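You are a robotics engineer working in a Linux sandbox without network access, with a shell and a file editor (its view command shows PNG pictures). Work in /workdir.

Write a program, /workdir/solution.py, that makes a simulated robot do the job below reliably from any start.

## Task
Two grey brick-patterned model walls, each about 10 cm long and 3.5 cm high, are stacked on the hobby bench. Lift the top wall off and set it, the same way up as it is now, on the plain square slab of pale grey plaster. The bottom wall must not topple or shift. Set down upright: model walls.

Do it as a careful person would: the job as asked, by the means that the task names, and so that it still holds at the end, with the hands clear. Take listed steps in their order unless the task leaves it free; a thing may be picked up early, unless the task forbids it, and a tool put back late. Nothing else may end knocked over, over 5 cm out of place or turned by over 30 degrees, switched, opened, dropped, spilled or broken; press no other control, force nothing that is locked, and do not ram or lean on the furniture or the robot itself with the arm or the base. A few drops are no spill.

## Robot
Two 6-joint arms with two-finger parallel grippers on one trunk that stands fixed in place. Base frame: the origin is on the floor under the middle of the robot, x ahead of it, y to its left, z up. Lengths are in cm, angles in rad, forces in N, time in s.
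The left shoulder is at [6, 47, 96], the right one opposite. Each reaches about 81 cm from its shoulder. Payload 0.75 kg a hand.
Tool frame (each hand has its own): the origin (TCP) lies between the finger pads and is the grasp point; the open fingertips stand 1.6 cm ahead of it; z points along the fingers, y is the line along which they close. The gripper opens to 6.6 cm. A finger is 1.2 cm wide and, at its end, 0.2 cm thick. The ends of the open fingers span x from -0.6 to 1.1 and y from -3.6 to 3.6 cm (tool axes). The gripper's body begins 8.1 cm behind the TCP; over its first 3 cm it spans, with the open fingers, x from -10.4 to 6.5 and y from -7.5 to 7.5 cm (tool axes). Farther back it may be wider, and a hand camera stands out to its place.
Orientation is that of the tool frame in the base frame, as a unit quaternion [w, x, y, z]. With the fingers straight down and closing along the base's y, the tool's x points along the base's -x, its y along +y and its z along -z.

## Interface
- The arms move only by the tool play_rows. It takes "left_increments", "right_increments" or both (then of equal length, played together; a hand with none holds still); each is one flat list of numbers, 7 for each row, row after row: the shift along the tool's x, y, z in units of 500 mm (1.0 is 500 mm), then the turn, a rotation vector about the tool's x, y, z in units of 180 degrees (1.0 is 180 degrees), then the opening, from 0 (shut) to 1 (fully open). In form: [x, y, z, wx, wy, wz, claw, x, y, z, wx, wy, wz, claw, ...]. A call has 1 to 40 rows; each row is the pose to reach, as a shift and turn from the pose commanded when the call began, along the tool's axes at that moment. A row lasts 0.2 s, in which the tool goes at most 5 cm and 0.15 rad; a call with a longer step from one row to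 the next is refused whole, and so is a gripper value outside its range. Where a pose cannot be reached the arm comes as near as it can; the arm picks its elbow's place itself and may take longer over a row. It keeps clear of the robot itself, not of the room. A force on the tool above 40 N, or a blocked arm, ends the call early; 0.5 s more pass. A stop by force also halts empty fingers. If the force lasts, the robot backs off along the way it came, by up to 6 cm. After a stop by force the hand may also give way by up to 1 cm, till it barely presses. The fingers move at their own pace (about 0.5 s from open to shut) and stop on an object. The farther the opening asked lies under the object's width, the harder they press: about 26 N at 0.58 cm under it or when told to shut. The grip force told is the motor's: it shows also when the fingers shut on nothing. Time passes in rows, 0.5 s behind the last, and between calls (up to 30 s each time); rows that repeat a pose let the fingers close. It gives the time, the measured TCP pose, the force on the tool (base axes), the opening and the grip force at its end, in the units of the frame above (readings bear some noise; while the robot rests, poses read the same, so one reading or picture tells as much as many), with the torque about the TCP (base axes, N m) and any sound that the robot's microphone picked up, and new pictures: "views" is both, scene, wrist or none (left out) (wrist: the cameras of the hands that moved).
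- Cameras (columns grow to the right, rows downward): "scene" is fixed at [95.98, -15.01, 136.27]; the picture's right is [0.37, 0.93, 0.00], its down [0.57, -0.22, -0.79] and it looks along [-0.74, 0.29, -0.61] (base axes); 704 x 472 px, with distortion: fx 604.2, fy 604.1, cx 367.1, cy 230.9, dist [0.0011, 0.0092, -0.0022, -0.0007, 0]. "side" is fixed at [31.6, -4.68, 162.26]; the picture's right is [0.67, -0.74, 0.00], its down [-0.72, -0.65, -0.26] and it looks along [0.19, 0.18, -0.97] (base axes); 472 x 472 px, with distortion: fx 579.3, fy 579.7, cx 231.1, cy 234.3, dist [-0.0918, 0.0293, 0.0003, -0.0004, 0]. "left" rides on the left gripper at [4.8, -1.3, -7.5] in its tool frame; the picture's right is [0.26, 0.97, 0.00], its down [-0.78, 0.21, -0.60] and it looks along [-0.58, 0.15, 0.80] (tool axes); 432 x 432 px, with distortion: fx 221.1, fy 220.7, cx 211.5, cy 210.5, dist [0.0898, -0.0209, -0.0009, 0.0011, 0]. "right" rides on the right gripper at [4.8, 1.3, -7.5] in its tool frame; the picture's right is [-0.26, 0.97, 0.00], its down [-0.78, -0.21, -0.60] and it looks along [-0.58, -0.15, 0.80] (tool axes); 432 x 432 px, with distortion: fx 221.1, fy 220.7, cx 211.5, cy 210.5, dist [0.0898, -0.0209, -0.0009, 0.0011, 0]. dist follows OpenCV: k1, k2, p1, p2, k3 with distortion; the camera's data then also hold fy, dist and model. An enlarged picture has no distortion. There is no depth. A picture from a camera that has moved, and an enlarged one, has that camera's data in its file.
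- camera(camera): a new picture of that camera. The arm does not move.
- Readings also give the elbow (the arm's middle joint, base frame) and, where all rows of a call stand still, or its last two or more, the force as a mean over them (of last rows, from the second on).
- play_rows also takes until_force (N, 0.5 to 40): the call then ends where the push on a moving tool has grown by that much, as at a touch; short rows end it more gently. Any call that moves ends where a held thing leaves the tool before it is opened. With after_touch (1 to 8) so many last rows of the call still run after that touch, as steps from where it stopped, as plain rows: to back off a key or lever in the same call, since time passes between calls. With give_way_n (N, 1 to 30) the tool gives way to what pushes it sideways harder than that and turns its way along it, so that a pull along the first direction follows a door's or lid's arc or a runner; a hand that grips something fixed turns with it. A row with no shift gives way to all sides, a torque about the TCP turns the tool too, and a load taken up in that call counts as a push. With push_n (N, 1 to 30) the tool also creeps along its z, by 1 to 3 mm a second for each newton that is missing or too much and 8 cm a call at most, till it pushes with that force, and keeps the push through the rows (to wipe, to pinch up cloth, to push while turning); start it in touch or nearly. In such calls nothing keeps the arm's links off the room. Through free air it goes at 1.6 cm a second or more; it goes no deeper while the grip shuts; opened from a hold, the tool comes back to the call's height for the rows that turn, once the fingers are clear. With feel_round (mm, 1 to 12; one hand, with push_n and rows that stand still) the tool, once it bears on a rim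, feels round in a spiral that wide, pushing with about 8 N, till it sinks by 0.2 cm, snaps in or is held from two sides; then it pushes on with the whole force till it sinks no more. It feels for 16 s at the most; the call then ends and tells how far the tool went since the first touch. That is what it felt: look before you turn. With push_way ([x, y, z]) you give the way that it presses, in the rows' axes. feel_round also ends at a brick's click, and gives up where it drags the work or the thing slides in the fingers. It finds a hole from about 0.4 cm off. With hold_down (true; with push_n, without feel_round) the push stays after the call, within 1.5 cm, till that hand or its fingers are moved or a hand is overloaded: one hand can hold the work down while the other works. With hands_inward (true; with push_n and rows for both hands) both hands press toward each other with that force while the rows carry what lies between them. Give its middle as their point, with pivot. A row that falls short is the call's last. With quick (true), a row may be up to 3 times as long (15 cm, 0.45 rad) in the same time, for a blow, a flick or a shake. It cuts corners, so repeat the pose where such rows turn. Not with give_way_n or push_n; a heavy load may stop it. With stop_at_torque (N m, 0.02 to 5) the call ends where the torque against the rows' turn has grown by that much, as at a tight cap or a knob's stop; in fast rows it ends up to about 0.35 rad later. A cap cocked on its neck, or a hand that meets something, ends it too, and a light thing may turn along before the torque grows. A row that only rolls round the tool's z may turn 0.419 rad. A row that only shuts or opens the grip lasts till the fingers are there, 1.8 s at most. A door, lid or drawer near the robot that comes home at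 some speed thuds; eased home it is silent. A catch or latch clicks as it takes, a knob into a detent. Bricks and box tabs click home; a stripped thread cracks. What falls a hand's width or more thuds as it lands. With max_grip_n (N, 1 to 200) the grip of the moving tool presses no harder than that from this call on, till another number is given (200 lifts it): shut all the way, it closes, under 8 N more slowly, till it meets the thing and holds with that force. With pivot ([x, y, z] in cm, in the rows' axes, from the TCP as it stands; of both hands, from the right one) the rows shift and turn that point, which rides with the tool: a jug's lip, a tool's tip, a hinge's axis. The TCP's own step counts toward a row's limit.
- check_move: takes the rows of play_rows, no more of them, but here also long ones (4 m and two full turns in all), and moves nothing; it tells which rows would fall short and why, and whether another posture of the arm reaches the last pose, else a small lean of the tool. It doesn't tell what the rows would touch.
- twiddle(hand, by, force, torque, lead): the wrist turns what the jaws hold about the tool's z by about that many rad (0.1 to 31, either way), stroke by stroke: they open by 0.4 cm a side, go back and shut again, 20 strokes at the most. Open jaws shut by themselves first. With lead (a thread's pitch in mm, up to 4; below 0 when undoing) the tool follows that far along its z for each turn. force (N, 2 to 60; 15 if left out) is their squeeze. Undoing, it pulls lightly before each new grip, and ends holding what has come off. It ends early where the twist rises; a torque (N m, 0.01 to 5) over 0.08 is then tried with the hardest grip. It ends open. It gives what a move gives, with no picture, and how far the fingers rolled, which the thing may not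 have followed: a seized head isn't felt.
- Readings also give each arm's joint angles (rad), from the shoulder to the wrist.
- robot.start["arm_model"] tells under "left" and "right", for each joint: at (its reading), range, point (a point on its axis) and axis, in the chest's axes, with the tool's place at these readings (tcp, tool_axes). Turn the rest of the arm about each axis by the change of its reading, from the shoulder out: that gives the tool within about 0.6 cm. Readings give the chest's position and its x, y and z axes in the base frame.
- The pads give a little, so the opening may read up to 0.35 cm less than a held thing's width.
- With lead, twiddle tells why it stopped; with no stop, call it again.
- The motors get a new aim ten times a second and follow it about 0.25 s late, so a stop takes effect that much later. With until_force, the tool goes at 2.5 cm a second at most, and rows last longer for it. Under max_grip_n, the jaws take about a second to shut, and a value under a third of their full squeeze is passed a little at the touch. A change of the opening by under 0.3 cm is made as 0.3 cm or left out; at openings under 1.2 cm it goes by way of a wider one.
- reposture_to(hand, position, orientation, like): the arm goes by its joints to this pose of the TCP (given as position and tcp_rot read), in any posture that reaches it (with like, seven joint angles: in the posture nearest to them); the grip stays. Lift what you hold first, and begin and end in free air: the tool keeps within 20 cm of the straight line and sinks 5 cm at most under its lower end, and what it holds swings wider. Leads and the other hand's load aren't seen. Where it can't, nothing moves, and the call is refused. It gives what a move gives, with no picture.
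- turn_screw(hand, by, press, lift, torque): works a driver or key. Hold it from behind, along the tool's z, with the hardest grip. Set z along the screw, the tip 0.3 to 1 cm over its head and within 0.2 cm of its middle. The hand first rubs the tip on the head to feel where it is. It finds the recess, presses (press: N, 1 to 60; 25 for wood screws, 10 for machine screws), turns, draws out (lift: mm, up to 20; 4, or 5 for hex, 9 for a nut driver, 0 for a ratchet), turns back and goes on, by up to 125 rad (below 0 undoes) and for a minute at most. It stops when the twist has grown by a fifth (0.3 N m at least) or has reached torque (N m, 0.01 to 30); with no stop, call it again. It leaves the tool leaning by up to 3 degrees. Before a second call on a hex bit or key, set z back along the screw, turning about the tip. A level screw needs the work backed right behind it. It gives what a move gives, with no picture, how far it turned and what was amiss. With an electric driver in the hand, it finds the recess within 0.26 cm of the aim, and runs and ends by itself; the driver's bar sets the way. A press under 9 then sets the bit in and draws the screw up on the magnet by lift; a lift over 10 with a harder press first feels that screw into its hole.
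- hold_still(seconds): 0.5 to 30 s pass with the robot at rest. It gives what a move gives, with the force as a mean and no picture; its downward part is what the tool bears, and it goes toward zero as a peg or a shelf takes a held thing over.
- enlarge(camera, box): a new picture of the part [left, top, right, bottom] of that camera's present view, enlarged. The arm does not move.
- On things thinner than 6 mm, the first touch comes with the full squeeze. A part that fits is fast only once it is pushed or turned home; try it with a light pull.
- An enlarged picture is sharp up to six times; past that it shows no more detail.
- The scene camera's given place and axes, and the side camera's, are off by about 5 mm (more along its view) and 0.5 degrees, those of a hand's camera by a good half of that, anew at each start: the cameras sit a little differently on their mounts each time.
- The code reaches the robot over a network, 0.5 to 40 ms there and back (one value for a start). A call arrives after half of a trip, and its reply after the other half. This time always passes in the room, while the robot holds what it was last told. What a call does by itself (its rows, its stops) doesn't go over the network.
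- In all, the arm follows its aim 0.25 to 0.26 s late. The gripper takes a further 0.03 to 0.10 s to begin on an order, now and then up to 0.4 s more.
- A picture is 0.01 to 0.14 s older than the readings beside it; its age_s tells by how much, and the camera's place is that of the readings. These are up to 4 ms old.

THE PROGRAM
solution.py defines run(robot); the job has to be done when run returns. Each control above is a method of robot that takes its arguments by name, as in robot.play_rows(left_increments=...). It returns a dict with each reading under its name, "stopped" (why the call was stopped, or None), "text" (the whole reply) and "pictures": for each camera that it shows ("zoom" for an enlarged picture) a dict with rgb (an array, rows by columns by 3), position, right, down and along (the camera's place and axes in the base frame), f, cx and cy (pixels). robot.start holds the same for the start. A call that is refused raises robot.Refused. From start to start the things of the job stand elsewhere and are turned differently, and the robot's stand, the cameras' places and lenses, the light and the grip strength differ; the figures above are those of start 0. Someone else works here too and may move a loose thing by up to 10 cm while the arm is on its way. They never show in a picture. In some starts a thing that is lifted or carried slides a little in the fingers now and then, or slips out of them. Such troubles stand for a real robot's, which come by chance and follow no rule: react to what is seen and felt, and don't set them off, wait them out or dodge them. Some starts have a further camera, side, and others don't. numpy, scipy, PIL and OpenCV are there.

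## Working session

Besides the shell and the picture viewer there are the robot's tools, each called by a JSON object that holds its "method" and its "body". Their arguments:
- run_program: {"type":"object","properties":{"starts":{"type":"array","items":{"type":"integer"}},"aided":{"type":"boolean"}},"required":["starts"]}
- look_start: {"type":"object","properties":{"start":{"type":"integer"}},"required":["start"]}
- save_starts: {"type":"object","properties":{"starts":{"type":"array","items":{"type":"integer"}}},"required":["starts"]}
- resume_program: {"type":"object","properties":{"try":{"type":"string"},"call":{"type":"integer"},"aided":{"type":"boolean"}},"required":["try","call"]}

Start 0 reads:
time: 0.0
left_position: [30.25, 18.51, 109.44]
left_tcp_rot: [-0.004, 0.001, 1.0, 0.004]
left_wrist_force: [-0.1, -1.0, -0.3]
left_moment: [-0.03, -0.04, 0.0]
left_grip_width: 6.6
left_finger_force: 0.0
left_joint angles: [0.866, 0.065, 0.0, 1.377, 0.0, 1.712, 0.864]
left_elbow: [11.11, 41.02, 125.61]
right_position: [34.31, -8.56, 96.73]
right_tcp_rot: [-0.004, 0.0, 1.0, -0.006]
right_wrist_force: [0.8, 0.4, 0.4]
right_moment: [0.0, 0.05, 0.01]
right_grip_width: 6.6
right_finger_force: 0.0
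right_joint angles: [0.935, 0.443, 0.0, 1.255, 0.0, 1.457, 0.934]
right_elbow: [16.8, -32.31, 120.52]
chest position: [-0.01, 0.0, 96.0]
chest axes: [[1.0, -0.0002, 0.0], [0.0002, 1.0, 0.0], [0.0, 0.0, 1.0]]
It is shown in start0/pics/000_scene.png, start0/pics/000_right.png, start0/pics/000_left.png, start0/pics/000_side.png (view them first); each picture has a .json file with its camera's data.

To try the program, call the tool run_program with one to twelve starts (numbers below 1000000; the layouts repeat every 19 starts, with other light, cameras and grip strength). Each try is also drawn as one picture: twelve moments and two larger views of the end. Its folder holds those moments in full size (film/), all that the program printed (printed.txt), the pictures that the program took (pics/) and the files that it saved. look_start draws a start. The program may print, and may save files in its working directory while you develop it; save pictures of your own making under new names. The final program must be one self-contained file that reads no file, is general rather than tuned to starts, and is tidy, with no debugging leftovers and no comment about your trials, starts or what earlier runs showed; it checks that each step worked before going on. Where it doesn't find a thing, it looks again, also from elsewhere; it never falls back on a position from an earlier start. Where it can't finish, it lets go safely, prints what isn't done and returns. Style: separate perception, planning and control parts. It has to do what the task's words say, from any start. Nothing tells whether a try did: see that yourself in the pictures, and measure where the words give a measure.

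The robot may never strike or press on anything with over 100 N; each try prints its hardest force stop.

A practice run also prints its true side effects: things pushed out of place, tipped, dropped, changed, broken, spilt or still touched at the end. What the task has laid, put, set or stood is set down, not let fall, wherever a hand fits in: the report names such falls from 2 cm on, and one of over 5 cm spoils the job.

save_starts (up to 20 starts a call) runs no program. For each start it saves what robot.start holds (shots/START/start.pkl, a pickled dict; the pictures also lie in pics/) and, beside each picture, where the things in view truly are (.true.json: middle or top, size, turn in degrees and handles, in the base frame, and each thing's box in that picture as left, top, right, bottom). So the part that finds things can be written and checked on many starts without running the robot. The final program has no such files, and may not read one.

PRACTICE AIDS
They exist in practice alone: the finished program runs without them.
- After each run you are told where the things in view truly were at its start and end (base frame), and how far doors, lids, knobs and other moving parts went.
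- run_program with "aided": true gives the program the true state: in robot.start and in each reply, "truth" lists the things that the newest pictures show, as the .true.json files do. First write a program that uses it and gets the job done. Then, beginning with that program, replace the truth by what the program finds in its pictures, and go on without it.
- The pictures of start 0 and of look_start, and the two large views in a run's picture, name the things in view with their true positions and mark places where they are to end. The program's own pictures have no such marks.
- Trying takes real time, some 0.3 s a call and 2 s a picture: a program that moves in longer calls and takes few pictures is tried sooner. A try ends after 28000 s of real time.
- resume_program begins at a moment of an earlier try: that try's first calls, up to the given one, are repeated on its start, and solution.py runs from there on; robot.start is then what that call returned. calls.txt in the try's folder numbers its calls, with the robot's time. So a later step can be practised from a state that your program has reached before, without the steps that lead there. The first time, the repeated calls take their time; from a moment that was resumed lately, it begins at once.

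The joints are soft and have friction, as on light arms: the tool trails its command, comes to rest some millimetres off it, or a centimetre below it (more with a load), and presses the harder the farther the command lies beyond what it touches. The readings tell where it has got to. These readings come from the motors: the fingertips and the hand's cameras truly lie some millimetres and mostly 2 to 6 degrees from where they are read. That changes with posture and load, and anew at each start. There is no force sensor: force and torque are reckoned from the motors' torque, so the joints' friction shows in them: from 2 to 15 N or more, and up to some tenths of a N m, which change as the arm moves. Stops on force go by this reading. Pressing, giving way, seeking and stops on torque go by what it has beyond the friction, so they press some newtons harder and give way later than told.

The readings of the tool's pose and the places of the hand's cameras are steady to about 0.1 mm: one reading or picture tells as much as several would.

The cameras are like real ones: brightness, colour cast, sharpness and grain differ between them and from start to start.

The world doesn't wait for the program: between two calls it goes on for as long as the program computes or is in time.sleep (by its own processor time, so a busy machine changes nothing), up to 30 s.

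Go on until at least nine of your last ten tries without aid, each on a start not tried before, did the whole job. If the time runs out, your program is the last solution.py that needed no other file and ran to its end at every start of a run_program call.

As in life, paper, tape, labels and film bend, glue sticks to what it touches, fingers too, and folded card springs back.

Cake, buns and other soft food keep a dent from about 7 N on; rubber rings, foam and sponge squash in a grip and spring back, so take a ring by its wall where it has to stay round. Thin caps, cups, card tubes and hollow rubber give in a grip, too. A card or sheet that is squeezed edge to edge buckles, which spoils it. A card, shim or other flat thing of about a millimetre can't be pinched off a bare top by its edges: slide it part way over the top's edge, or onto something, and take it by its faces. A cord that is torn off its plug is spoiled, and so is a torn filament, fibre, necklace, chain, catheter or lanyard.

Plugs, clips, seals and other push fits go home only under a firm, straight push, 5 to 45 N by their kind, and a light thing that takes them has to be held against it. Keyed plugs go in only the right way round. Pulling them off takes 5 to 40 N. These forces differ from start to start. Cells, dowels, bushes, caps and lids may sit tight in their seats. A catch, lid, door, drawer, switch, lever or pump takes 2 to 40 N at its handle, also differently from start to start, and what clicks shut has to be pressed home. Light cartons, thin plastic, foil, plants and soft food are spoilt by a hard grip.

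```bash
cd /workdir; ls -laR . | head -60; cat start0/pics/*.json; python3 -V; nproc
```

```text
.:
total 16
drwxr-xr-x  4 agent agent 4096 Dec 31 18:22 .
drwxr-xr-x 22 root  root  4096 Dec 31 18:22 ..
drwxr-xr-x  2 agent agent 4096 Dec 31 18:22 pics
drwxr-xr-x  3 agent agent 4096 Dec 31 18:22 start0

./pics:
total 8
drwxr-xr-x 2 agent agent 4096 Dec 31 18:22 .
drwxr-xr-x 4 agent agent 4096 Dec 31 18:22 ..

./start0:
total 12
drwxr-xr-x 3 agent agent 4096 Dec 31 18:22 .
drwxr-xr-x 4 agent agent 4096 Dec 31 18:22 ..
drwxr-xr-x 2 agent agent 4096 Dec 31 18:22 pics

./start0/pics:
total 1344
drwxr-xr-x 2 agent agent   4096 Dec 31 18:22 .
drwxr-xr-x 3 agent agent   4096 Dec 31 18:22 ..
-rw-r--r-- 1 agent agent    272 Jan  1  1970 000_left.json
-rw-r--r-- 1 agent agent 291865 Jan  1  1970 000_left.png
-rw-r--r-- 1 agent agent    274 Jan  1  1970 000_right.json
-rw-r--r-- 1 agent agent 247329 Jan  1  1970 000_right.png
-rw-r--r-- 1 agent agent    275 Jan  1  1970 000_scene.json
-rw-r--r-- 1 agent agent 448266 Jan  1  1970 000_scene.png
-rw-r--r-- 1 agent agent    274 Jan  1  1970 000_side.json
-rw-r--r-- 1 agent agent 355752 Jan  1  1970 000_side.png
{"position": [25.3, 17.17, 116.95], "right": [-0.2533, 0.9673, 0.0091], "down": [0.7801, 0.1987, 0.5932], "along": [0.572, 0.1574, -0.805], "f": 221.1, "cx": 211.5, "cy": 210.5, "fy": 220.7, "dist": [0.0898, -0.0209, -0.0009, 0.0011, 0], "model": "radial", "age_s": 0.038}{"position": [29.6, -7.3, 104.4], "right": [0.2556, 0.9667, -0.0143], "down": [0.7804, -0.1977, 0.5932], "along": [0.5705, -0.1628, -0.8049], "f": 221.1, "cx": 211.5, "cy": 210.5, "fy": 220.7, "dist": [0.0898, -0.0209, -0.0009, 0.0011, 0], "model": "radial", "age_s": 0.026}{"position": [95.98, -15.01, 136.27], "right": [0.3677, 0.9299, 0.0], "down": [0.5675, -0.2244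, -0.7922], "along": [-0.7367, 0.2913, -0.6103], "f": 604.2, "cx": 367.1, "cy": 230.9, "fy": 604.1, "dist": [0.0011, 0.0092, -0.0022, -0.0007, 0], "model": "radial", "age_s": 0.103}{"position": [31.6, -4.68, 162.26], "right": [0.6708, -0.7417, 0.0], "down": [-0.7159, -0.6475, -0.2612], "along": [0.1937, 0.1752, -0.9653], "f": 579.3, "cx": 231.1, "cy": 234.3, "fy": 579.7, "dist": [-0.0918, 0.0293, 0.0003, -0.0004, 0], "model": "radial", "age_s": 0.093}Python 3.13.15
2
```

View /workdir/start0/pics/000_scene.png

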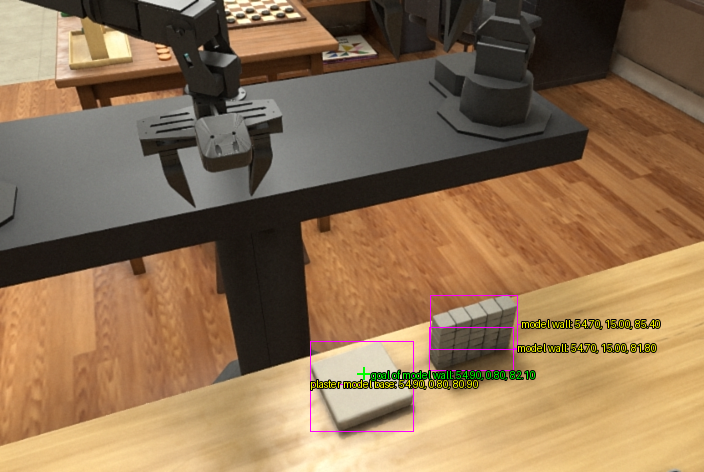

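View /workdir/start0/pics/000_right.png

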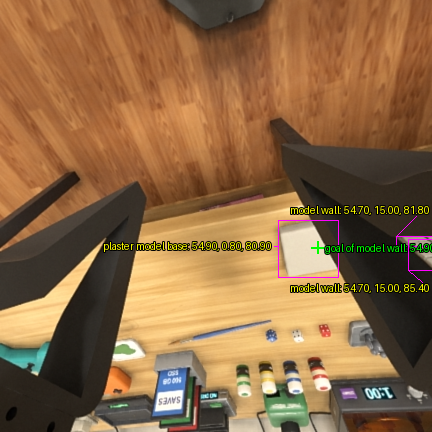

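View /workdir/start0/pics/000_left.png

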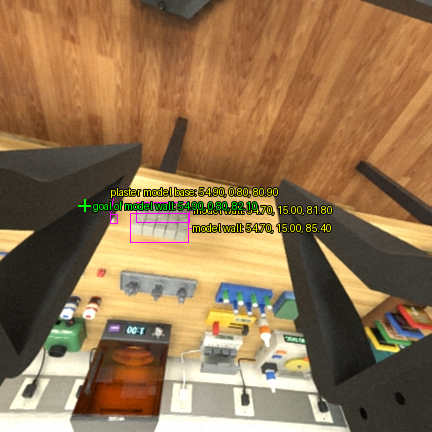

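View /workdir/start0/pics/000_side.png

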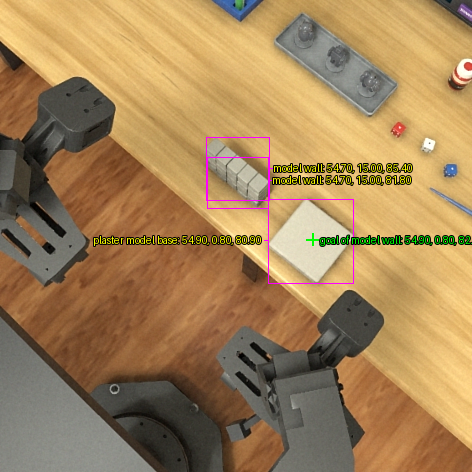

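{"method": "save_starts", "body": {"starts": [0,1,2,3,4,5,6,7,8,9,10,11,12,13,14,15,16,17,18,19]}}

```text
shots/0: start.pkl, pics/000_scene.true.json, pics/000_right.true.json, pics/000_left.true.json, pics/000_side.true.json
shots/1: start.pkl, pics/000_scene.true.json, pics/000_right.true.json, pics/000_left.true.json, pics/000_side.true.json
shots/2: start.pkl, pics/000_scene.true.json, pics/000_right.true.json, pics/000_left.true.json, pics/000_side.true.json
shots/3: start.pkl, pics/000_scene.true.json, pics/000_right.true.json, pics/000_left.true.json, pics/000_side.true.json
shots/4: start.pkl, pics/000_scene.true.json, pics/000_right.true.json, pics/000_left.true.json, pics/000_side.true.json
shots/5: start.pkl, pics/000_scene.true.json, pics/000_right.true.json, pics/000_left.true.json, pics/000_side.true.json
shots/6: start.pkl, pics/000_scene.true.json, pics/000_right.true.json, pics/000_left.true.json, pics/000_side.true.json
shots/7: start.pkl, pics/000_scene.true.json, pics/000_right.true.json, pics/000_left.true.json, pics/000_side.true.json
shots/8: start.pkl, pics/000_scene.true.json, pics/000_right.true.json, pics/000_left.true.json, pics/000_side.true.json
shots/9: start.pkl, pics/000_scene.true.json, pics/000_right.true.json, pics/000_left.true.json, pics/000_side.true.json
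shots/10: start.pkl, pics/000_scene.true.json, pics/000_right.true.json, pics/000_left.true.json, pics/000_side.true.json
shots/11: start.pkl, pics/000_scene.true.json, pics/000_right.true.json, pics/000_left.true.json, pics/000_side.true.json
shots/12: start.pkl, pics/000_scene.true.json, pics/000_right.true.json, pics/000_left.true.json, pics/000_side.true.json
shots/13: start.pkl, pics/000_scene.true.json, pics/000_right.true.json, pics/000_left.true.json, pics/000_side.true.json
shots/14: start.pkl, pics/000_scene.true.json, pics/000_right.true.json, pics/000_left.true.json, pics/000_side.true.json
shots/15: start.pkl, pics/000_scene.true.json, pics/000_right.true.json, pics/000_left.true.json, pics/000_side.true.json
shots/16: start.pkl, pics/000_scene.true.json, pics/000_right.true.json, pics/000_left.true.json, pics/000_side.true.json
shots/17: start.pkl, pics/000_scene.true.json, pics/000_right.true.json, pics/000_left.true.json, pics/000_side.true.json
shots/18: start.pkl, pics/000_scene.true.json, pics/000_right.true.json, pics/000_left.true.json, pics/000_side.true.json
shots/19: start.pkl, pics/000_scene.true.json, pics/000_right.true.json, pics/000_left.true.json, pics/000_side.true.json
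```

```bash
cd /workdir; ls shots/0 shots/0/pics; cat shots/0/pics/*.true.json; python3 -c "
import pickle
s=pickle.load(open('shots/0/start.pkl','rb'))
for k,v in s.items():
    if k=='pictures':
        for c,p in v.items(): print(c,{a:(b if a!='rgb' else b.shape) for a,b in p.items()})
    else: print(k,repr(v))
"; pip list 2>/dev/null
```

```text
shots/0:
pics
start.pkl

shots/0/pics:
000_left.json
000_left.png
000_left.true.json
000_right.json
000_right.png
000_right.true.json
000_scene.json
000_scene.png
000_scene.true.json
000_side.json
000_side.png
000_side.true.json
{"time_s": 0.0, "things": [{"name": "model wall", "centre": [54.7, 15.0, 85.4], "size": [10.0, 2.2, 3.6], "yaw": -90.0, "tilt": 0, "foot_top_z": [83.6, 87.2], "box": [130, 213, 188, 242]}, {"name": "plaster model base", "centre": [54.9, 0.8, 80.9], "size": [9.0, 9.0, 1.8], "yaw": -88.0, "tilt": 0, "foot_top_z": [80.0, 81.8], "box": [110, 214, 117, 223]}, {"name": "model wall", "centre": [54.7, 15.0, 81.8], "size": [10.0, 2.2, 3.6], "yaw": -90.0, "tilt": 0, "foot_top_z": [80.0, 83.6], "box": [136, 202, 189, 222]}]}{"time_s": 0.0, "things": [{"name": "model wall", "centre": [54.7, 15.0, 85.4], "size": [10.0, 2.2, 3.6], "yaw": -90.0, "tilt": 0, "foot_top_z": [83.6, 87.2], "box": [408, 239, 436, 270]}, {"name": "plaster model base", "centre": [54.9, 0.8, 80.9], "size": [9.0, 9.0, 1.8], "yaw": -88.0, "tilt": 0, "foot_top_z": [80.0, 81.8], "box": [278, 220, 338, 277]}, {"name": "model wall", "centre": [54.7, 15.0, 81.8], "size": [10.0, 2.2, 3.6], "yaw": -90.0, "tilt": 0, "foot_top_z": [80.0, 83.6], "box": [396, 236, 436, 246]}]}{"time_s": 0.0, "things": [{"name": "model wall", "centre": [54.7, 15.0, 85.4], "size": [10.0, 2.2, 3.6], "yaw": -90.0, "tilt": 0, "foot_top_z": [83.6, 87.2], "box": [430, 295, 517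, 349]}, {"name": "plaster model base", "centre": [54.9, 0.8, 80.9], "size": [9.0, 9.0, 1.8], "yaw": -88.0, "tilt": 0, "foot_top_z": [80.0, 81.8], "box": [310, 341, 413, 431]}, {"name": "model wall", "centre": [54.7, 15.0, 81.8], "size": [10.0, 2.2, 3.6], "yaw": -90.0, "tilt": 0, "foot_top_z": [80.0, 83.6], "box": [429, 327, 513, 370]}]}{"time_s": 0.0, "things": [{"name": "model wall", "centre": [54.7, 15.0, 85.4], "size": [10.0, 2.2, 3.6], "yaw": -90.0, "tilt": 0, "foot_top_z": [83.6, 87.2], "box": [206, 137, 269, 200]}, {"name": "plaster model base", "centre": [54.9, 0.8, 80.9], "size": [9.0, 9.0, 1.8], "yaw": -88.0, "tilt": 0, "foot_top_z": [80.0, 81.8], "box": [268, 199, 353, 283]}, {"name": "model wall", "centre": [54.7, 15.0, 81.8], "size": [10.0, 2.2, 3.6], "yaw": -90.0, "tilt": 0, "foot_top_z": [80.0, 83.6], "box": [207, 157, 268, 208]}]}stopped None
text 'time: 0.0\nleft_position: [30.25, 18.51, 109.44]\nleft_tcp_rot: [-0.004, 0.001, 1.0, 0.004]\nleft_wrist_force: [-0.1, -1.0, -0.3]\nleft_moment: [-0.03, -0.04, 0.0]\nleft_grip_width: 6.6\nleft_finger_force: 0.0\nleft_joint angles: [0.866, 0.065, 0.0, 1.377, 0.0, 1.712, 0.864]\nleft_elbow: [11.11, 41.02, 125.61]\nright_position: [34.31, -8.56, 96.73]\nright_tcp_rot: [-0.004, 0.0, 1.0, -0.006]\nright_wrist_force: [0.8, 0.4, 0.4]\nright_moment: [0.0, 0.05, 0.01]\nright_grip_width: 6.6\nright_finger_force: 0.0\nright_joint angles: [0.935, 0.443, 0.0, 1.255, 0.0, 1.457, 0.934]\nright_elbow: [16.8, -32.31, 120.52]\nchest position: [-0.01, 0.0, 96.0]\nchest axes: [[1.0, -0.0002, 0.0], [0.0002, 1.0, 0.0], [0.0, 0.0, 1.0]]'
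time 0.0
left_position [30.25, 18.51, 109.44]
left_tcp_rot [-0.004, 0.001, 1.0, 0.004]
left_wrist_force [-0.1, -1.0, -0.3]
left_moment [-0.03, -0.04, 0.0]
left_grip_width 6.6
left_finger_force 0.0
left_joint angles [0.866, 0.065, 0.0, 1.377, 0.0, 1.712, 0.864]
left_elbow [11.11, 41.02, 125.61]
right_position [34.31, -8.56, 96.73]
right_tcp_rot [-0.004, 0.0, 1.0, -0.006]
right_wrist_force [0.8, 0.4, 0.4]
right_moment [0.0, 0.05, 0.01]
right_grip_width 6.6
right_finger_force 0.0
right_joint angles [0.935, 0.443, 0.0, 1.255, 0.0, 1.457, 0.934]
right_elbow [16.8, -32.31, 120.52]
chest position [-0.01, 0.0, 96.0]
chest axes [[1.0, -0.0002, 0.0], [0.0002, 1.0, 0.0], [0.0, 0.0, 1.0]]
scene {'position': array([ 95.98, -15.01, 136.27]), 'right': array([0.3677, 0.9299, 0.    ]), 'down': array([ 0.5675, -0.2244, -0.7922]), 'along': array([-0.7367,  0.2913, -0.6103]), 'f': 604.2, 'cx': 367.1, 'cy': 230.9, 'fy': 604.1, 'dist': array([ 0.0011,  0.0092, -0.0022, -0.0007,  0.    ]), 'model': 'radial', 'age_s': 0.103, 'rgb': (472, 704, 3)}
right {'position': array([ 29.6,  -7.3, 104.4]), 'right': array([ 0.2556,  0.9667, -0.0143]), 'down': array([ 0.7804, -0.1977,  0.5932]), 'along': array([ 0.5705, -0.1628, -0.8049]), 'f': 221.1, 'cx': 211.5, 'cy': 210.5, 'fy': 220.7, 'dist': array([ 0.0898, -0.0209, -0.0009,  0.0011,  0.    ]), 'model': 'radial', 'age_s': 0.026, 'rgb': (432, 432, 3)}
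left {'position': array([ 25.3 ,  17.17, 116.95]), 'right': array([-0.2533,  0.9673,  0.0091]), 'down': array([0.7801, 0.1987, 0.5932]), 'along': array([ 0.572 ,  0.1574, -0.805 ]), 'f': 221.1, 'cx': 211.5, 'cy': 210.5, 'fy': 220.7, 'dist': array([ 0.0898, -0.0209, -0.0009,  0.0011,  0.    ]), 'model': 'radial', 'age_s': 0.038, 'rgb': (432, 432, 3)}
side {'position': array([ 31.6 ,  -4.68, 162.26]), 'right': array([ 0.6708, -0.7417,  0.    ]), 'down': array([-0.7159, -0.6475, -0.2612]), 'along': array([ 0.1937,  0.1752, -0.9653]), 'f': 579.3, 'cx': 231.1, 'cy': 234.3, 'fy': 579.7, 'dist': array([-0.0918,  0.0293,  0.0003, -0.0004,  0.    ]), 'model': 'radial', 'age_s': 0.093, 'rgb': (472, 472, 3)}
arm_model {'left': {'at': [0.86603, 0.06458, 0.0, 1.37689, -0.00035, 1.71147, 0.86341], 'range': [[-3.05433, 3.05433], [-1.81514, 1.22173], [0.0, 0.0], [0.03491, 3.10669], [-3.05433, 3.05433], [-1.8326, 2.19911], [-3.05433, 3.05433]], 'point': [[6.0, 47.0, -4.8], [6.0, 47.0, 0.0], [6.0, 47.0, 0.0], [11.1, 41.0, 29.55], [23.95, 25.89, 32.14], [30.38, 18.34, 33.43], [30.3, 18.43, 22.95]], 'axis': [[0.0, 0.0, -1.0], [0.7618, 0.6479, 0.0], [0.0, 0.0, 0.0], [0.7618, 0.6479, 0.0], [-0.6424, 0.7554, -0.1291], [0.7617, 0.6479, 0.0003], [0.007, -0.0087, 0.9999]], 'slides': [False, False, False, False, False, False, False], 'tcp': [30.24, 18.51, 13.45], 'tool_axes': [[-1.0, 0.0018, 0.0063], [0.0018, 1.0, 0.0087], [-0.0063, 0.0087, -0.9999]]}, 'right': {'at': [0.93602, 0.44349, 0.0, 1.25489, -0.00017, 1.45735, 0.93427], 'range': [[-3.05433, 3.05433], [-1.81514, 1.22173], [0.0, 0.0], [0.03491, 3.10669], [-3.05433, 3.05433], [-1.8326, 2.19911], [-3.05433, 3.05433]], 'point': [[6.0, -47.0, -4.81], [6.0, -47.0, 0.0], [6.0, -47.0, 0.0], [16.82, -32.3, 24.54], [28.59, -16.33, 21.99], [34.47, -8.34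, 20.72], [34.38, -8.46, 10.25]], 'axis': [[0.0, 0.0, 1.0], [-0.8052, 0.593, 0.0], [0.0, 0.0, 0.0], [-0.8052, 0.593, 0.0], [0.5881, 0.7987, -0.1274], [-0.8052, 0.593, -0.0001], [-0.0084, -0.0115, -0.9999]], 'slides': [False, False, False, False, False, False, False], 'tcp': [34.31, -8.57, 0.75], 'tool_axes': [[-1.0, -0.0009, 0.0076], [-0.001, 0.9999, -0.0115], [-0.0076, -0.0115, -0.9999]]}}
```

```bash
cd /workdir; cat > summary.py <<'E'
import pickle,json,glob,sys,os
import numpy as np
for i in sorted(int(x) for x in os.listdir('shots')):
    s=pickle.load(open(f'shots/{i}/start.pkl','rb'))
    th={}
    for f in glob.glob(f'shots/{i}/pics/*.true.json'):
        for t in json.load(open(f))['things']:
            th[(t['name'],tuple(t['centre']))]=t
    print(i,list(s['pictures']),'L',s['left_position'],'R',s['right_position'],'chest',s['chest position'], 'scene',s['pictures']['scene']['position'],s['pictures']['scene']['f'],s['pictures']['scene']['rgb'].shape, s['pictures']['left']['f'],s['pictures']['left']['rgb'].shape)
    for k,t in sorted(th.items()): print('    ',t['name'],t['centre'],t['size'],t['yaw'],t['tilt'],t['foot_top_z'])
E
python3 summary.py
python3 -c "
from PIL import Image
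for cam in ['scene']:
  for part in range(2):
    W=Image.new('RGB',(704*3,472*4))
    for j in range(10):
        im=Image.open(f'shots/{part*10+j}/pics/000_{cam}.png'); W.paste(im,((j%3)*704,(j//3)*472))
    W.save(f'sheet_{cam}{part}.png')
"
```

```text
0 ['scene', 'right', 'left', 'side'] L [30.25, 18.51, 109.44] R [34.31, -8.56, 96.73] chest [-0.01, 0.0, 96.0] scene [ 95.98 -15.01 136.27] 604.2 (472, 704, 3) 221.1 (432, 432, 3)
     model wall [54.7, 15.0, 81.8] [10.0, 2.2, 3.6] -90.0 0 [80.0, 83.6]
     model wall [54.7, 15.0, 85.4] [10.0, 2.2, 3.6] -90.0 0 [83.6, 87.2]
     plaster model base [54.9, 0.8, 80.9] [9.0, 9.0, 1.8] -88.0 0 [80.0, 81.8]
1 ['scene', 'right', 'left', 'side'] L [37.6, 18.36, 101.78] R [32.09, -14.92, 101.41] chest [0.0, 0.01, 96.01] scene [ 97.68  18.73 145.65] 652.0 (472, 704, 3) 221.1 (432, 432, 3)
     model wall [51.9, 5.0, 81.8] [10.0, 2.2, 3.6] -90.0 0 [80.0, 83.6]
     model wall [51.9, 5.0, 85.4] [10.0, 2.2, 3.6] -90.0 0 [83.6, 87.2]
     plaster model base [62.9, -4.4, 80.9] [9.0, 9.0, 1.8] 16.0 0 [80.0, 81.8]
     rechargeable battery [77.4, 24.5, 83.0] [1.4, 1.4, 5.0] -90.0 0 [80.5, 85.5]
2 ['scene', 'right', 'left', 'side'] L [30.96, 17.31, 108.39] R [34.04, -9.55, 100.15] chest [0.0, -0.02, 96.0] scene [ 25.25  62.27 129.19] 652.0 (472, 704, 3) 221.1 (432, 432, 3)
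     model wall [61.7, 15.0, 81.8] [10.0, 2.2, 3.6] -90.0 0 [80.0, 83.6]
     model wall [61.7, 15.0, 85.4] [10.0, 2.2, 3.6] -90.0 0 [83.6, 87.2]
     plaster model base [53.5, 0.2, 80.9] [9.0, 9.0, 1.8] 146.0 0 [80.0, 81.8]
3 ['scene', 'right', 'left', 'side'] L [35.09, 22.78, 102.7] R [32.69, -13.61, 102.0] chest [-0.0, -0.01, 96.0] scene [ 80.84  27.49 150.96] 652.0 (472, 704, 3) 221.1 (432, 432, 3)
     model wall [58.0, 11.2, 81.8] [10.0, 2.2, 3.6] -90.0 0 [80.0, 83.6]
     model wall [58.0, 11.2, 85.4] [10.0, 2.2, 3.6] -90.0 0 [83.6, 87.2]
     plaster model base [56.6, -2.8, 80.9] [9.0, 9.0, 1.8] -87.0 0 [80.0, 81.8]
4 ['scene', 'right', 'left', 'side'] L [33.45, 70.78, 102.06] R [33.13, -12.5, 103.21] chest [-0.02, 0.02, 95.99] scene [ 72.19 107.06 142.75] 652.0 (472, 704, 3) 221.1 (432, 432, 3)
     arcade token [58.1, 101.3, 80.5] [2.5, 2.5, 0.2] -48.0 0 [80.4, 80.6]
     dice tower [57.5, 79.5, 88.5] [10.0, 17.0, 17.0] 0.0 0 [80.0, 97.0]
     dime [54.3, 102.9, 80.5] [1.8, 1.8, 0.1] 44.0 0 [80.4, 80.5]
     game cartridge [70.8, 85.0, 84.2] [7.0, 1.2, 7.5] -90.0 0 [80.5, 88.0]
     model wall [58.0, 7.0, 81.8] [10.0, 2.2, 3.6] -90.0 0 [80.0, 83.6]
     model wall [58.0, 7.0, 85.4] [10.0, 2.2, 3.6] -90.0 0 [83.6, 87.2]
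     plaster model base [65.1, -11.2, 80.9] [9.0, 9.0, 1.8] -128.0 0 [80.0, 81.8]
5 ['scene', 'right', 'left', 'side'] L [30.15, 74.29, 104.46] R [34.49, -7.56, 96.75] chest [0.02, 0.0, 96.01] scene [ 29.44 -75.43 156.02] 652.0 (472, 704, 3) 221.1 (432, 432, 3)
     dice tower [57.5, 79.5, 88.5] [10.0, 17.0, 17.0] 0.0 0 [80.0, 97.0]
     dime [54.3, 102.9, 80.5] [1.8, 1.8, 0.1] 44.0 0 [80.4, 80.5]
     model wall [67.2, 15.0, 81.8] [10.0, 2.2, 3.6] -90.0 0 [80.0, 83.6]
     model wall [67.2, 15.0, 85.4] [10.0, 2.2, 3.6] -90.0 0 [83.6, 87.2]
     nickel [52.9, 98.5, 80.5] [2.1, 2.1, 0.2] 111.0 0 [80.4, 80.6]
     plaster model base [58.6, -2.8, 80.9] [9.0, 9.0, 1.8] 174.0 0 [80.0, 81.8]
     quarter [56.5, 97.9, 80.5] [2.4, 2.4, 0.2] 19.0 0 [80.4, 80.6]
6 ['scene', 'right', 'left', 'side'] L [31.39, 16.46, 106.26] R [30.99, -17.16, 105.74] chest [0.01, -0.0, 96.0] scene [ 99.43  29.07 136.6 ] 652.0 (472, 704, 3) 221.1 (432, 432, 3)
     model wall [53.9, 15.0, 81.8] [10.0, 2.2, 3.6] -90.0 0 [80.0, 83.6]
     model wall [53.9, 15.0, 85.4] [10.0, 2.2, 3.6] -90.0 0 [83.6, 87.2]
     plaster model base [55.9, -15.6, 80.9] [9.0, 9.0, 1.8] 87.0 0 [80.0, 81.8]
7 ['scene', 'right', 'left', 'side'] L [33.64, 10.99, 101.19] R [27.01, -10.59, 106.25] chest [0.0, 0.02, 95.99] scene [ 21.52 -42.56 150.32] 652.0 (472, 704, 3) 221.1 (432, 432, 3)
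     model wall [58.0, 5.0, 81.8] [10.0, 2.2, 3.6] -90.0 0 [80.0, 83.6]
     model wall [58.0, 5.0, 85.4] [10.0, 2.2, 3.6] -90.0 0 [83.6, 87.2]
     plaster model base [63.1, -8.8, 80.9] [9.0, 9.0, 1.8] -94.0 0 [80.0, 81.8]
8 ['scene', 'right', 'left', 'side'] L [30.91, 73.36, 100.18] R [33.42, -11.8, 105.35] chest [-0.0, -0.02, 95.99] scene [108.26  28.71 171.28] 599.2 (472, 704, 3) 221.1 (432, 432, 3)
     arcade token [56.9, 95.1, 80.5] [2.5, 2.5, 0.2] -115.0 0 [80.4, 80.6]
     arcade token [57.5, 98.5, 80.5] [2.5, 2.5, 0.2] 178.0 0 [80.4, 80.6]
     arcade token [58.1, 91.3, 80.5] [2.5, 2.5, 0.2] -48.0 0 [80.4, 80.6]
     coin dish [55.5, 93.5, 80.6] [17.0, 10.0, 1.2] -90.0 0 [80.0, 81.2]
     dice tower [57.5, 69.5, 88.5] [10.0, 17.0, 17.0] 0.0 0 [80.0, 97.0]
     dime [54.3, 92.9, 80.5] [1.8, 1.8, 0.1] 44.0 0 [80.4, 80.5]
     game cartridge [70.8, 75.0, 84.2] [7.0, 1.2, 7.5] -90.0 0 [80.5, 88.0]
     model wall [58.0, 16.1, 81.8] [10.0, 2.2, 3.6] -90.0 0 [80.0, 83.6]
     model wall [58.0, 16.1, 85.4] [10.0, 2.2, 3.6] -90.0 0 [83.6, 87.2]
     nickel [52.9, 88.5, 80.5] [2.1, 2.1, 0.2] 111.0 0 [80.4, 80.6]
     plaster model base [65.9, -8.0, 80.9] [9.0, 9.0, 1.8] 100.0 0 [80.0, 81.8]
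     quarter [52.7, 95.9, 80.5] [2.4, 2.4, 0.2] -23.0 0 [80.4, 80.6]
     quarter [53.3, 99.3, 80.5] [2.4, 2.4, 0.2] -90.0 0 [80.4, 80.6]
     quarter [56.5, 87.9, 80.5] [2.4, 2.4, 0.2] 19.0 0 [80.4, 80.6]
9 ['scene', 'right', 'left', 'side'] L [37.47, 18.56, 100.32] R [37.41, -18.72, 101.38] chest [0.0, 0.01, 95.99] scene [ 96.49  19.17 151.51] 652.0 (472, 704, 3) 221.1 (432, 432, 3)
     model wall [63.0, 14.8, 81.8] [10.0, 2.2, 3.6] -90.0 0 [80.0, 83.6]
     model wall [63.0, 14.8, 85.4] [10.0, 2.2, 3.6] -90.0 0 [83.6, 87.2]
     plaster model base [60.6, -15.4, 80.9] [9.0, 9.0, 1.8] 33.0 0 [80.0, 81.8]
10 ['scene', 'right', 'left', 'side'] L [37.57, 18.41, 99.08] R [38.28, -16.8, 96.89] chest [0.01, -0.0, 96.01] scene [ 41.88  55.7  141.23] 652.0 (472, 704, 3) 221.1 (432, 432, 3)
     art brush [75.0, -8.5, 80.5] [22.5, 0.9, 1.0] -82.0 0 [80.0, 81.0]
     die [77.5, 12.0, 80.8] [1.6, 1.6, 1.6] -90.0 0 [80.0, 81.6]
     model wall [58.0, 12.7, 81.8] [10.0, 2.2, 3.6] -90.0 0 [80.0, 83.6]
     model wall [58.0, 12.7, 85.4] [10.0, 2.2, 3.6] -90.0 0 [83.6, 87.2]
     palette with green paint [76.5, -30.0, 80.4] [8.0, 7.0, 0.8] -90.0 0 [80.0, 80.8]
     plaster model base [58.1, -12.4, 80.9] [9.0, 9.0, 1.8] -3.0 0 [80.0, 81.8]
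11 ['scene', 'right', 'left', 'side'] L [37.87, 31.24, 107.88] R [34.35, -8.33, 104.03] chest [-0.0, -0.01, 96.01] scene [ 88.71  44.08 146.15] 652.0 (472, 704, 3) 221.1 (432, 432, 3)
     model wall [58.0, 23.7, 81.8] [10.0, 2.2, 3.6] -90.0 0 [80.0, 83.6]
     model wall [58.0, 23.7, 85.4] [10.0, 2.2, 3.6] -90.0 0 [83.6, 87.2]
     plaster model base [59.8, 1.5, 80.9] [9.0, 9.0, 1.8] 156.0 0 [80.0, 81.8]
12 ['scene', 'right', 'left', 'side'] L [35.45, 67.94, 95.44] R [31.57, -16.08, 109.84] chest [0.02, -0.01, 96.0] scene [ 30.35 -39.71 168.69] 603.8 (472, 704, 3) 221.1 (432, 432, 3)
     arcade token [58.1, 101.3, 80.5] [2.5, 2.5, 0.2] -48.0 0 [80.4, 80.6]
     coin dish [55.5, 103.5, 80.6] [17.0, 10.0, 1.2] -90.0 0 [80.0, 81.2]
     dice tower [57.5, 79.5, 88.5] [10.0, 17.0, 17.0] 0.0 0 [80.0, 97.0]
     dime [54.3, 102.9, 80.5] [1.8, 1.8, 0.1] 44.0 0 [80.4, 80.5]
     game cartridge [70.8, 85.0, 84.2] [7.0, 1.2, 7.5] -90.0 0 [80.5, 88.0]
     game cartridge [75.3, 85.0, 84.2] [7.0, 1.2, 7.5] -90.0 0 [80.5, 88.0]
     game disc [78.2, 68.0, 86.5] [12.0, 12.0, 0.1] -90.0 94 [80.5, 92.5]
     model wall [58.0, 3.4, 81.8] [10.0, 2.2, 3.6] -90.0 0 [80.0, 83.6]
     model wall [58.0, 3.4, 85.4] [10.0, 2.2, 3.6] -90.0 0 [83.6, 87.2]
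     nickel [52.9, 98.5, 80.5] [2.1, 2.1, 0.2] 111.0 0 [80.4, 80.6]
     plaster model base [64.2, -19.3, 80.9] [9.0, 9.0, 1.8] 21.0 0 [80.0, 81.8]
     quarter [56.5, 97.9, 80.5] [2.4, 2.4, 0.2] 19.0 0 [80.4, 80.6]
13 ['scene', 'right', 'left', 'side'] L [35.53, 68.16, 101.64] R [36.74, -20.03, 104.48] chest [-0.0, 0.01, 96.0] scene [104.29   4.62 174.34] 614.6 (472, 704, 3) 221.1 (432, 432, 3)
     dice tower [57.5, 84.5, 88.5] [10.0, 17.0, 17.0] 0.0 0 [80.0, 97.0]
     game cartridge [70.8, 90.0, 84.2] [7.0, 1.2, 7.5] -90.0 0 [80.5, 88.0]
     model wall [58.0, 5.0, 81.8] [10.0, 2.2, 3.6] -90.0 0 [80.0, 83.6]
     model wall [58.0, 5.0, 85.4] [10.0, 2.2, 3.6] -90.0 0 [83.6, 87.2]
     nickel [52.9, 103.5, 80.5] [2.1, 2.1, 0.2] 111.0 0 [80.4, 80.6]
     plaster model base [60.7, -20.2, 80.9] [9.0, 9.0, 1.8] 114.0 0 [80.0, 81.8]
14 ['scene', 'right', 'left', 'side'] L [39.47, 13.75, 96.82] R [37.07, -19.43, 102.17] chest [0.01, 0.01, 96.0] scene [ 92.9   15.04 147.97] 652.0 (472, 704, 3) 221.1 (432, 432, 3)
     art brush [75.0, -23.5, 80.5] [22.5, 0.9, 1.0] -82.0 0 [80.0, 81.0]
     die [77.5, -3.0, 80.8] [1.6, 1.6, 1.6] -90.0 0 [80.0, 81.6]
     golem figure [80.0, 5.0, 82.6] [3.3, 3.2, 4.5] -90.0 0 [80.4, 84.9]
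     model wall [53.9, 10.0, 81.8] [10.0, 2.2, 3.6] -90.0 0 [80.0, 83.6]
     model wall [53.9, 10.0, 85.4] [10.0, 2.2, 3.6] -90.0 0 [83.6, 87.2]
     owl figure [80.0, 18.0, 82.9] [3.2, 3.2, 5.1] -90.0 0 [80.4, 85.5]
     plaster model base [58.6, -10.6, 80.9] [9.0, 9.0, 1.8] -23.0 0 [80.0, 81.8]
     print tray [80.0, 11.5, 80.6] [20.0, 7.5, 1.2] -90.0 0 [80.0, 81.2]
     rechargeable battery [77.4, 29.5, 83.0] [1.4, 1.4, 5.0] -90.0 0 [80.5, 85.5]
     rechargeable battery [77.4, 33.5, 83.0] [1.4, 1.4, 5.0] -90.0 0 [80.5, 85.5]
     robot figure [80.0, 11.5, 83.0] [3.2, 3.2, 5.3] -90.0 0 [80.4, 85.7]
15 ['scene', 'right', 'left', 'side'] L [30.77, 17.66, 108.42] R [26.89, -10.89, 107.06] chest [0.01, 0.0, 96.0] scene [ 88.69  24.97 143.87] 613.3 (472, 704, 3) 221.1 (432, 432, 3)
     model wall [58.0, 12.8, 81.8] [10.0, 2.2, 3.6] -90.0 0 [80.0, 83.6]
     model wall [58.0, 12.8, 85.4] [10.0, 2.2, 3.6] -90.0 0 [83.6, 87.2]
     plaster model base [55.4, 0.0, 80.9] [9.0, 9.0, 1.8] 177.0 0 [80.0, 81.8]
16 ['scene', 'right', 'left', 'side'] L [34.18, 69.58, 96.14] R [30.79, -17.62, 108.59] chest [0.0, -0.01, 95.99] scene [113.81  25.52 170.92] 571.8 (472, 704, 3) 221.1 (432, 432, 3)
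     arcade token [56.9, 100.1, 80.5] [2.5, 2.5, 0.2] -115.0 0 [80.4, 80.6]
     arcade token [57.5, 103.5, 80.5] [2.5, 2.5, 0.2] 178.0 0 [80.4, 80.6]
     coin dish [55.5, 98.5, 80.6] [17.0, 10.0, 1.2] -90.0 0 [80.0, 81.2]
     dice tower [57.5, 74.5, 88.5] [10.0, 17.0, 17.0] 0.0 0 [80.0, 97.0]
     dime [54.3, 97.9, 80.5] [1.8, 1.8, 0.1] 44.0 0 [80.4, 80.5]
     game cartridge [70.8, 80.0, 84.2] [7.0, 1.2, 7.5] -90.0 0 [80.5, 88.0]
     game cartridge [75.3, 80.0, 84.2] [7.0, 1.2, 7.5] -90.0 0 [80.5, 88.0]
     model wall [63.1, 10.0, 81.8] [10.0, 2.2, 3.6] -90.0 0 [80.0, 83.6]
     model wall [63.1, 10.0, 85.4] [10.0, 2.2, 3.6] -90.0 0 [83.6, 87.2]
     plaster model base [64.7, -19.4, 80.9] [9.0, 9.0, 1.8] -159.0 0 [80.0, 81.8]
17 ['scene', 'right', 'left', 'side'] L [32.27, 72.17, 103.06] R [32.1, -14.82, 104.75] chest [-0.01, -0.02, 96.01] scene [ 30.93 -83.32 163.7 ] 652.0 (472, 704, 3) 221.1 (432, 432, 3)
     arcade token [56.9, 95.1, 80.5] [2.5, 2.5, 0.2] -115.0 0 [80.4, 80.6]
     arcade token [57.5, 98.5, 80.5] [2.5, 2.5, 0.2] 178.0 0 [80.4, 80.6]
     arcade token [58.1, 91.3, 80.5] [2.5, 2.5, 0.2] -48.0 0 [80.4, 80.6]
     coin dish [55.5, 93.5, 80.6] [17.0, 10.0, 1.2] -90.0 0 [80.0, 81.2]
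     dice tower [57.5, 69.5, 88.5] [10.0, 17.0, 17.0] 0.0 0 [80.0, 97.0]
     dime [54.3, 92.9, 80.5] [1.8, 1.8, 0.1] 44.0 0 [80.4, 80.5]
     game cartridge [70.8, 75.0, 84.2] [7.0, 1.2, 7.5] -90.0 0 [80.5, 88.0]
     model wall [58.0, 14.9, 81.8] [10.0, 2.2, 3.6] -90.0 0 [80.0, 83.6]
     model wall [58.0, 14.9, 85.4] [10.0, 2.2, 3.6] -90.0 0 [83.6, 87.2]
     nickel [52.9, 88.5, 80.5] [2.1, 2.1, 0.2] 111.0 0 [80.4, 80.6]
     plaster model base [64.3, -12.9, 80.9] [9.0, 9.0, 1.8] -18.0 0 [80.0, 81.8]
     quarter [52.7, 95.9, 80.5] [2.4, 2.4, 0.2] -23.0 0 [80.4, 80.6]
     quarter [53.3, 99.3, 80.5] [2.4, 2.4, 0.2] -90.0 0 [80.4, 80.6]
     quarter [56.5, 87.9, 80.5] [2.4, 2.4, 0.2] 19.0 0 [80.4, 80.6]
18 ['scene', 'right', 'left', 'side'] L [33.52, 70.95, 106.94] R [33.18, -12.26, 102.2] chest [-0.01, 0.01, 96.01] scene [ 78.02 130.2  168.17] 652.0 (472, 704, 3) 221.1 (432, 432, 3)
     arcade token [58.1, 96.3, 80.5] [2.5, 2.5, 0.2] -48.0 0 [80.4, 80.6]
     coin dish [55.5, 98.5, 80.6] [17.0, 10.0, 1.2] -90.0 0 [80.0, 81.2]
     dice tower [57.5, 74.5, 88.5] [10.0, 17.0, 17.0] 0.0 0 [80.0, 97.0]
     dime [54.3, 97.9, 80.5] [1.8, 1.8, 0.1] 44.0 0 [80.4, 80.5]
     game cartridge [70.8, 80.0, 84.2] [7.0, 1.2, 7.5] -90.0 0 [80.5, 88.0]
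     model wall [53.7, 10.0, 81.8] [10.0, 2.2, 3.6] -90.0 0 [80.0, 83.6]
     model wall [53.7, 10.0, 85.4] [10.0, 2.2, 3.6] -90.0 0 [83.6, 87.2]
     nickel [52.9, 93.5, 80.5] [2.1, 2.1, 0.2] 111.0 0 [80.4, 80.6]
     plaster model base [60.4, -13.8, 80.9] [9.0, 9.0, 1.8] -164.0 0 [80.0, 81.8]
     quarter [52.7, 100.9, 80.5] [2.4, 2.4, 0.2] -23.0 0 [80.4, 80.6]
     quarter [56.5, 92.9, 80.5] [2.4, 2.4, 0.2] 19.0 0 [80.4, 80.6]
19 ['scene', 'right', 'left', 'side'] L [35.81, 21.68, 105.8] R [28.46, -5.57, 104.64] chest [-0.01, -0.02, 96.0] scene [103.01  11.93 131.51] 652.0 (472, 704, 3) 221.1 (432, 432, 3)
     model wall [54.7, 15.0, 81.8] [10.0, 2.2, 3.6] -90.0 0 [80.0, 83.6]
     model wall [54.7, 15.0, 85.4] [10.0, 2.2, 3.6] -90.0 0 [83.6, 87.2]
     plaster model base [54.9, 0.8, 80.9] [9.0, 9.0, 1.8] -88.0 0 [80.0, 81.8]
```

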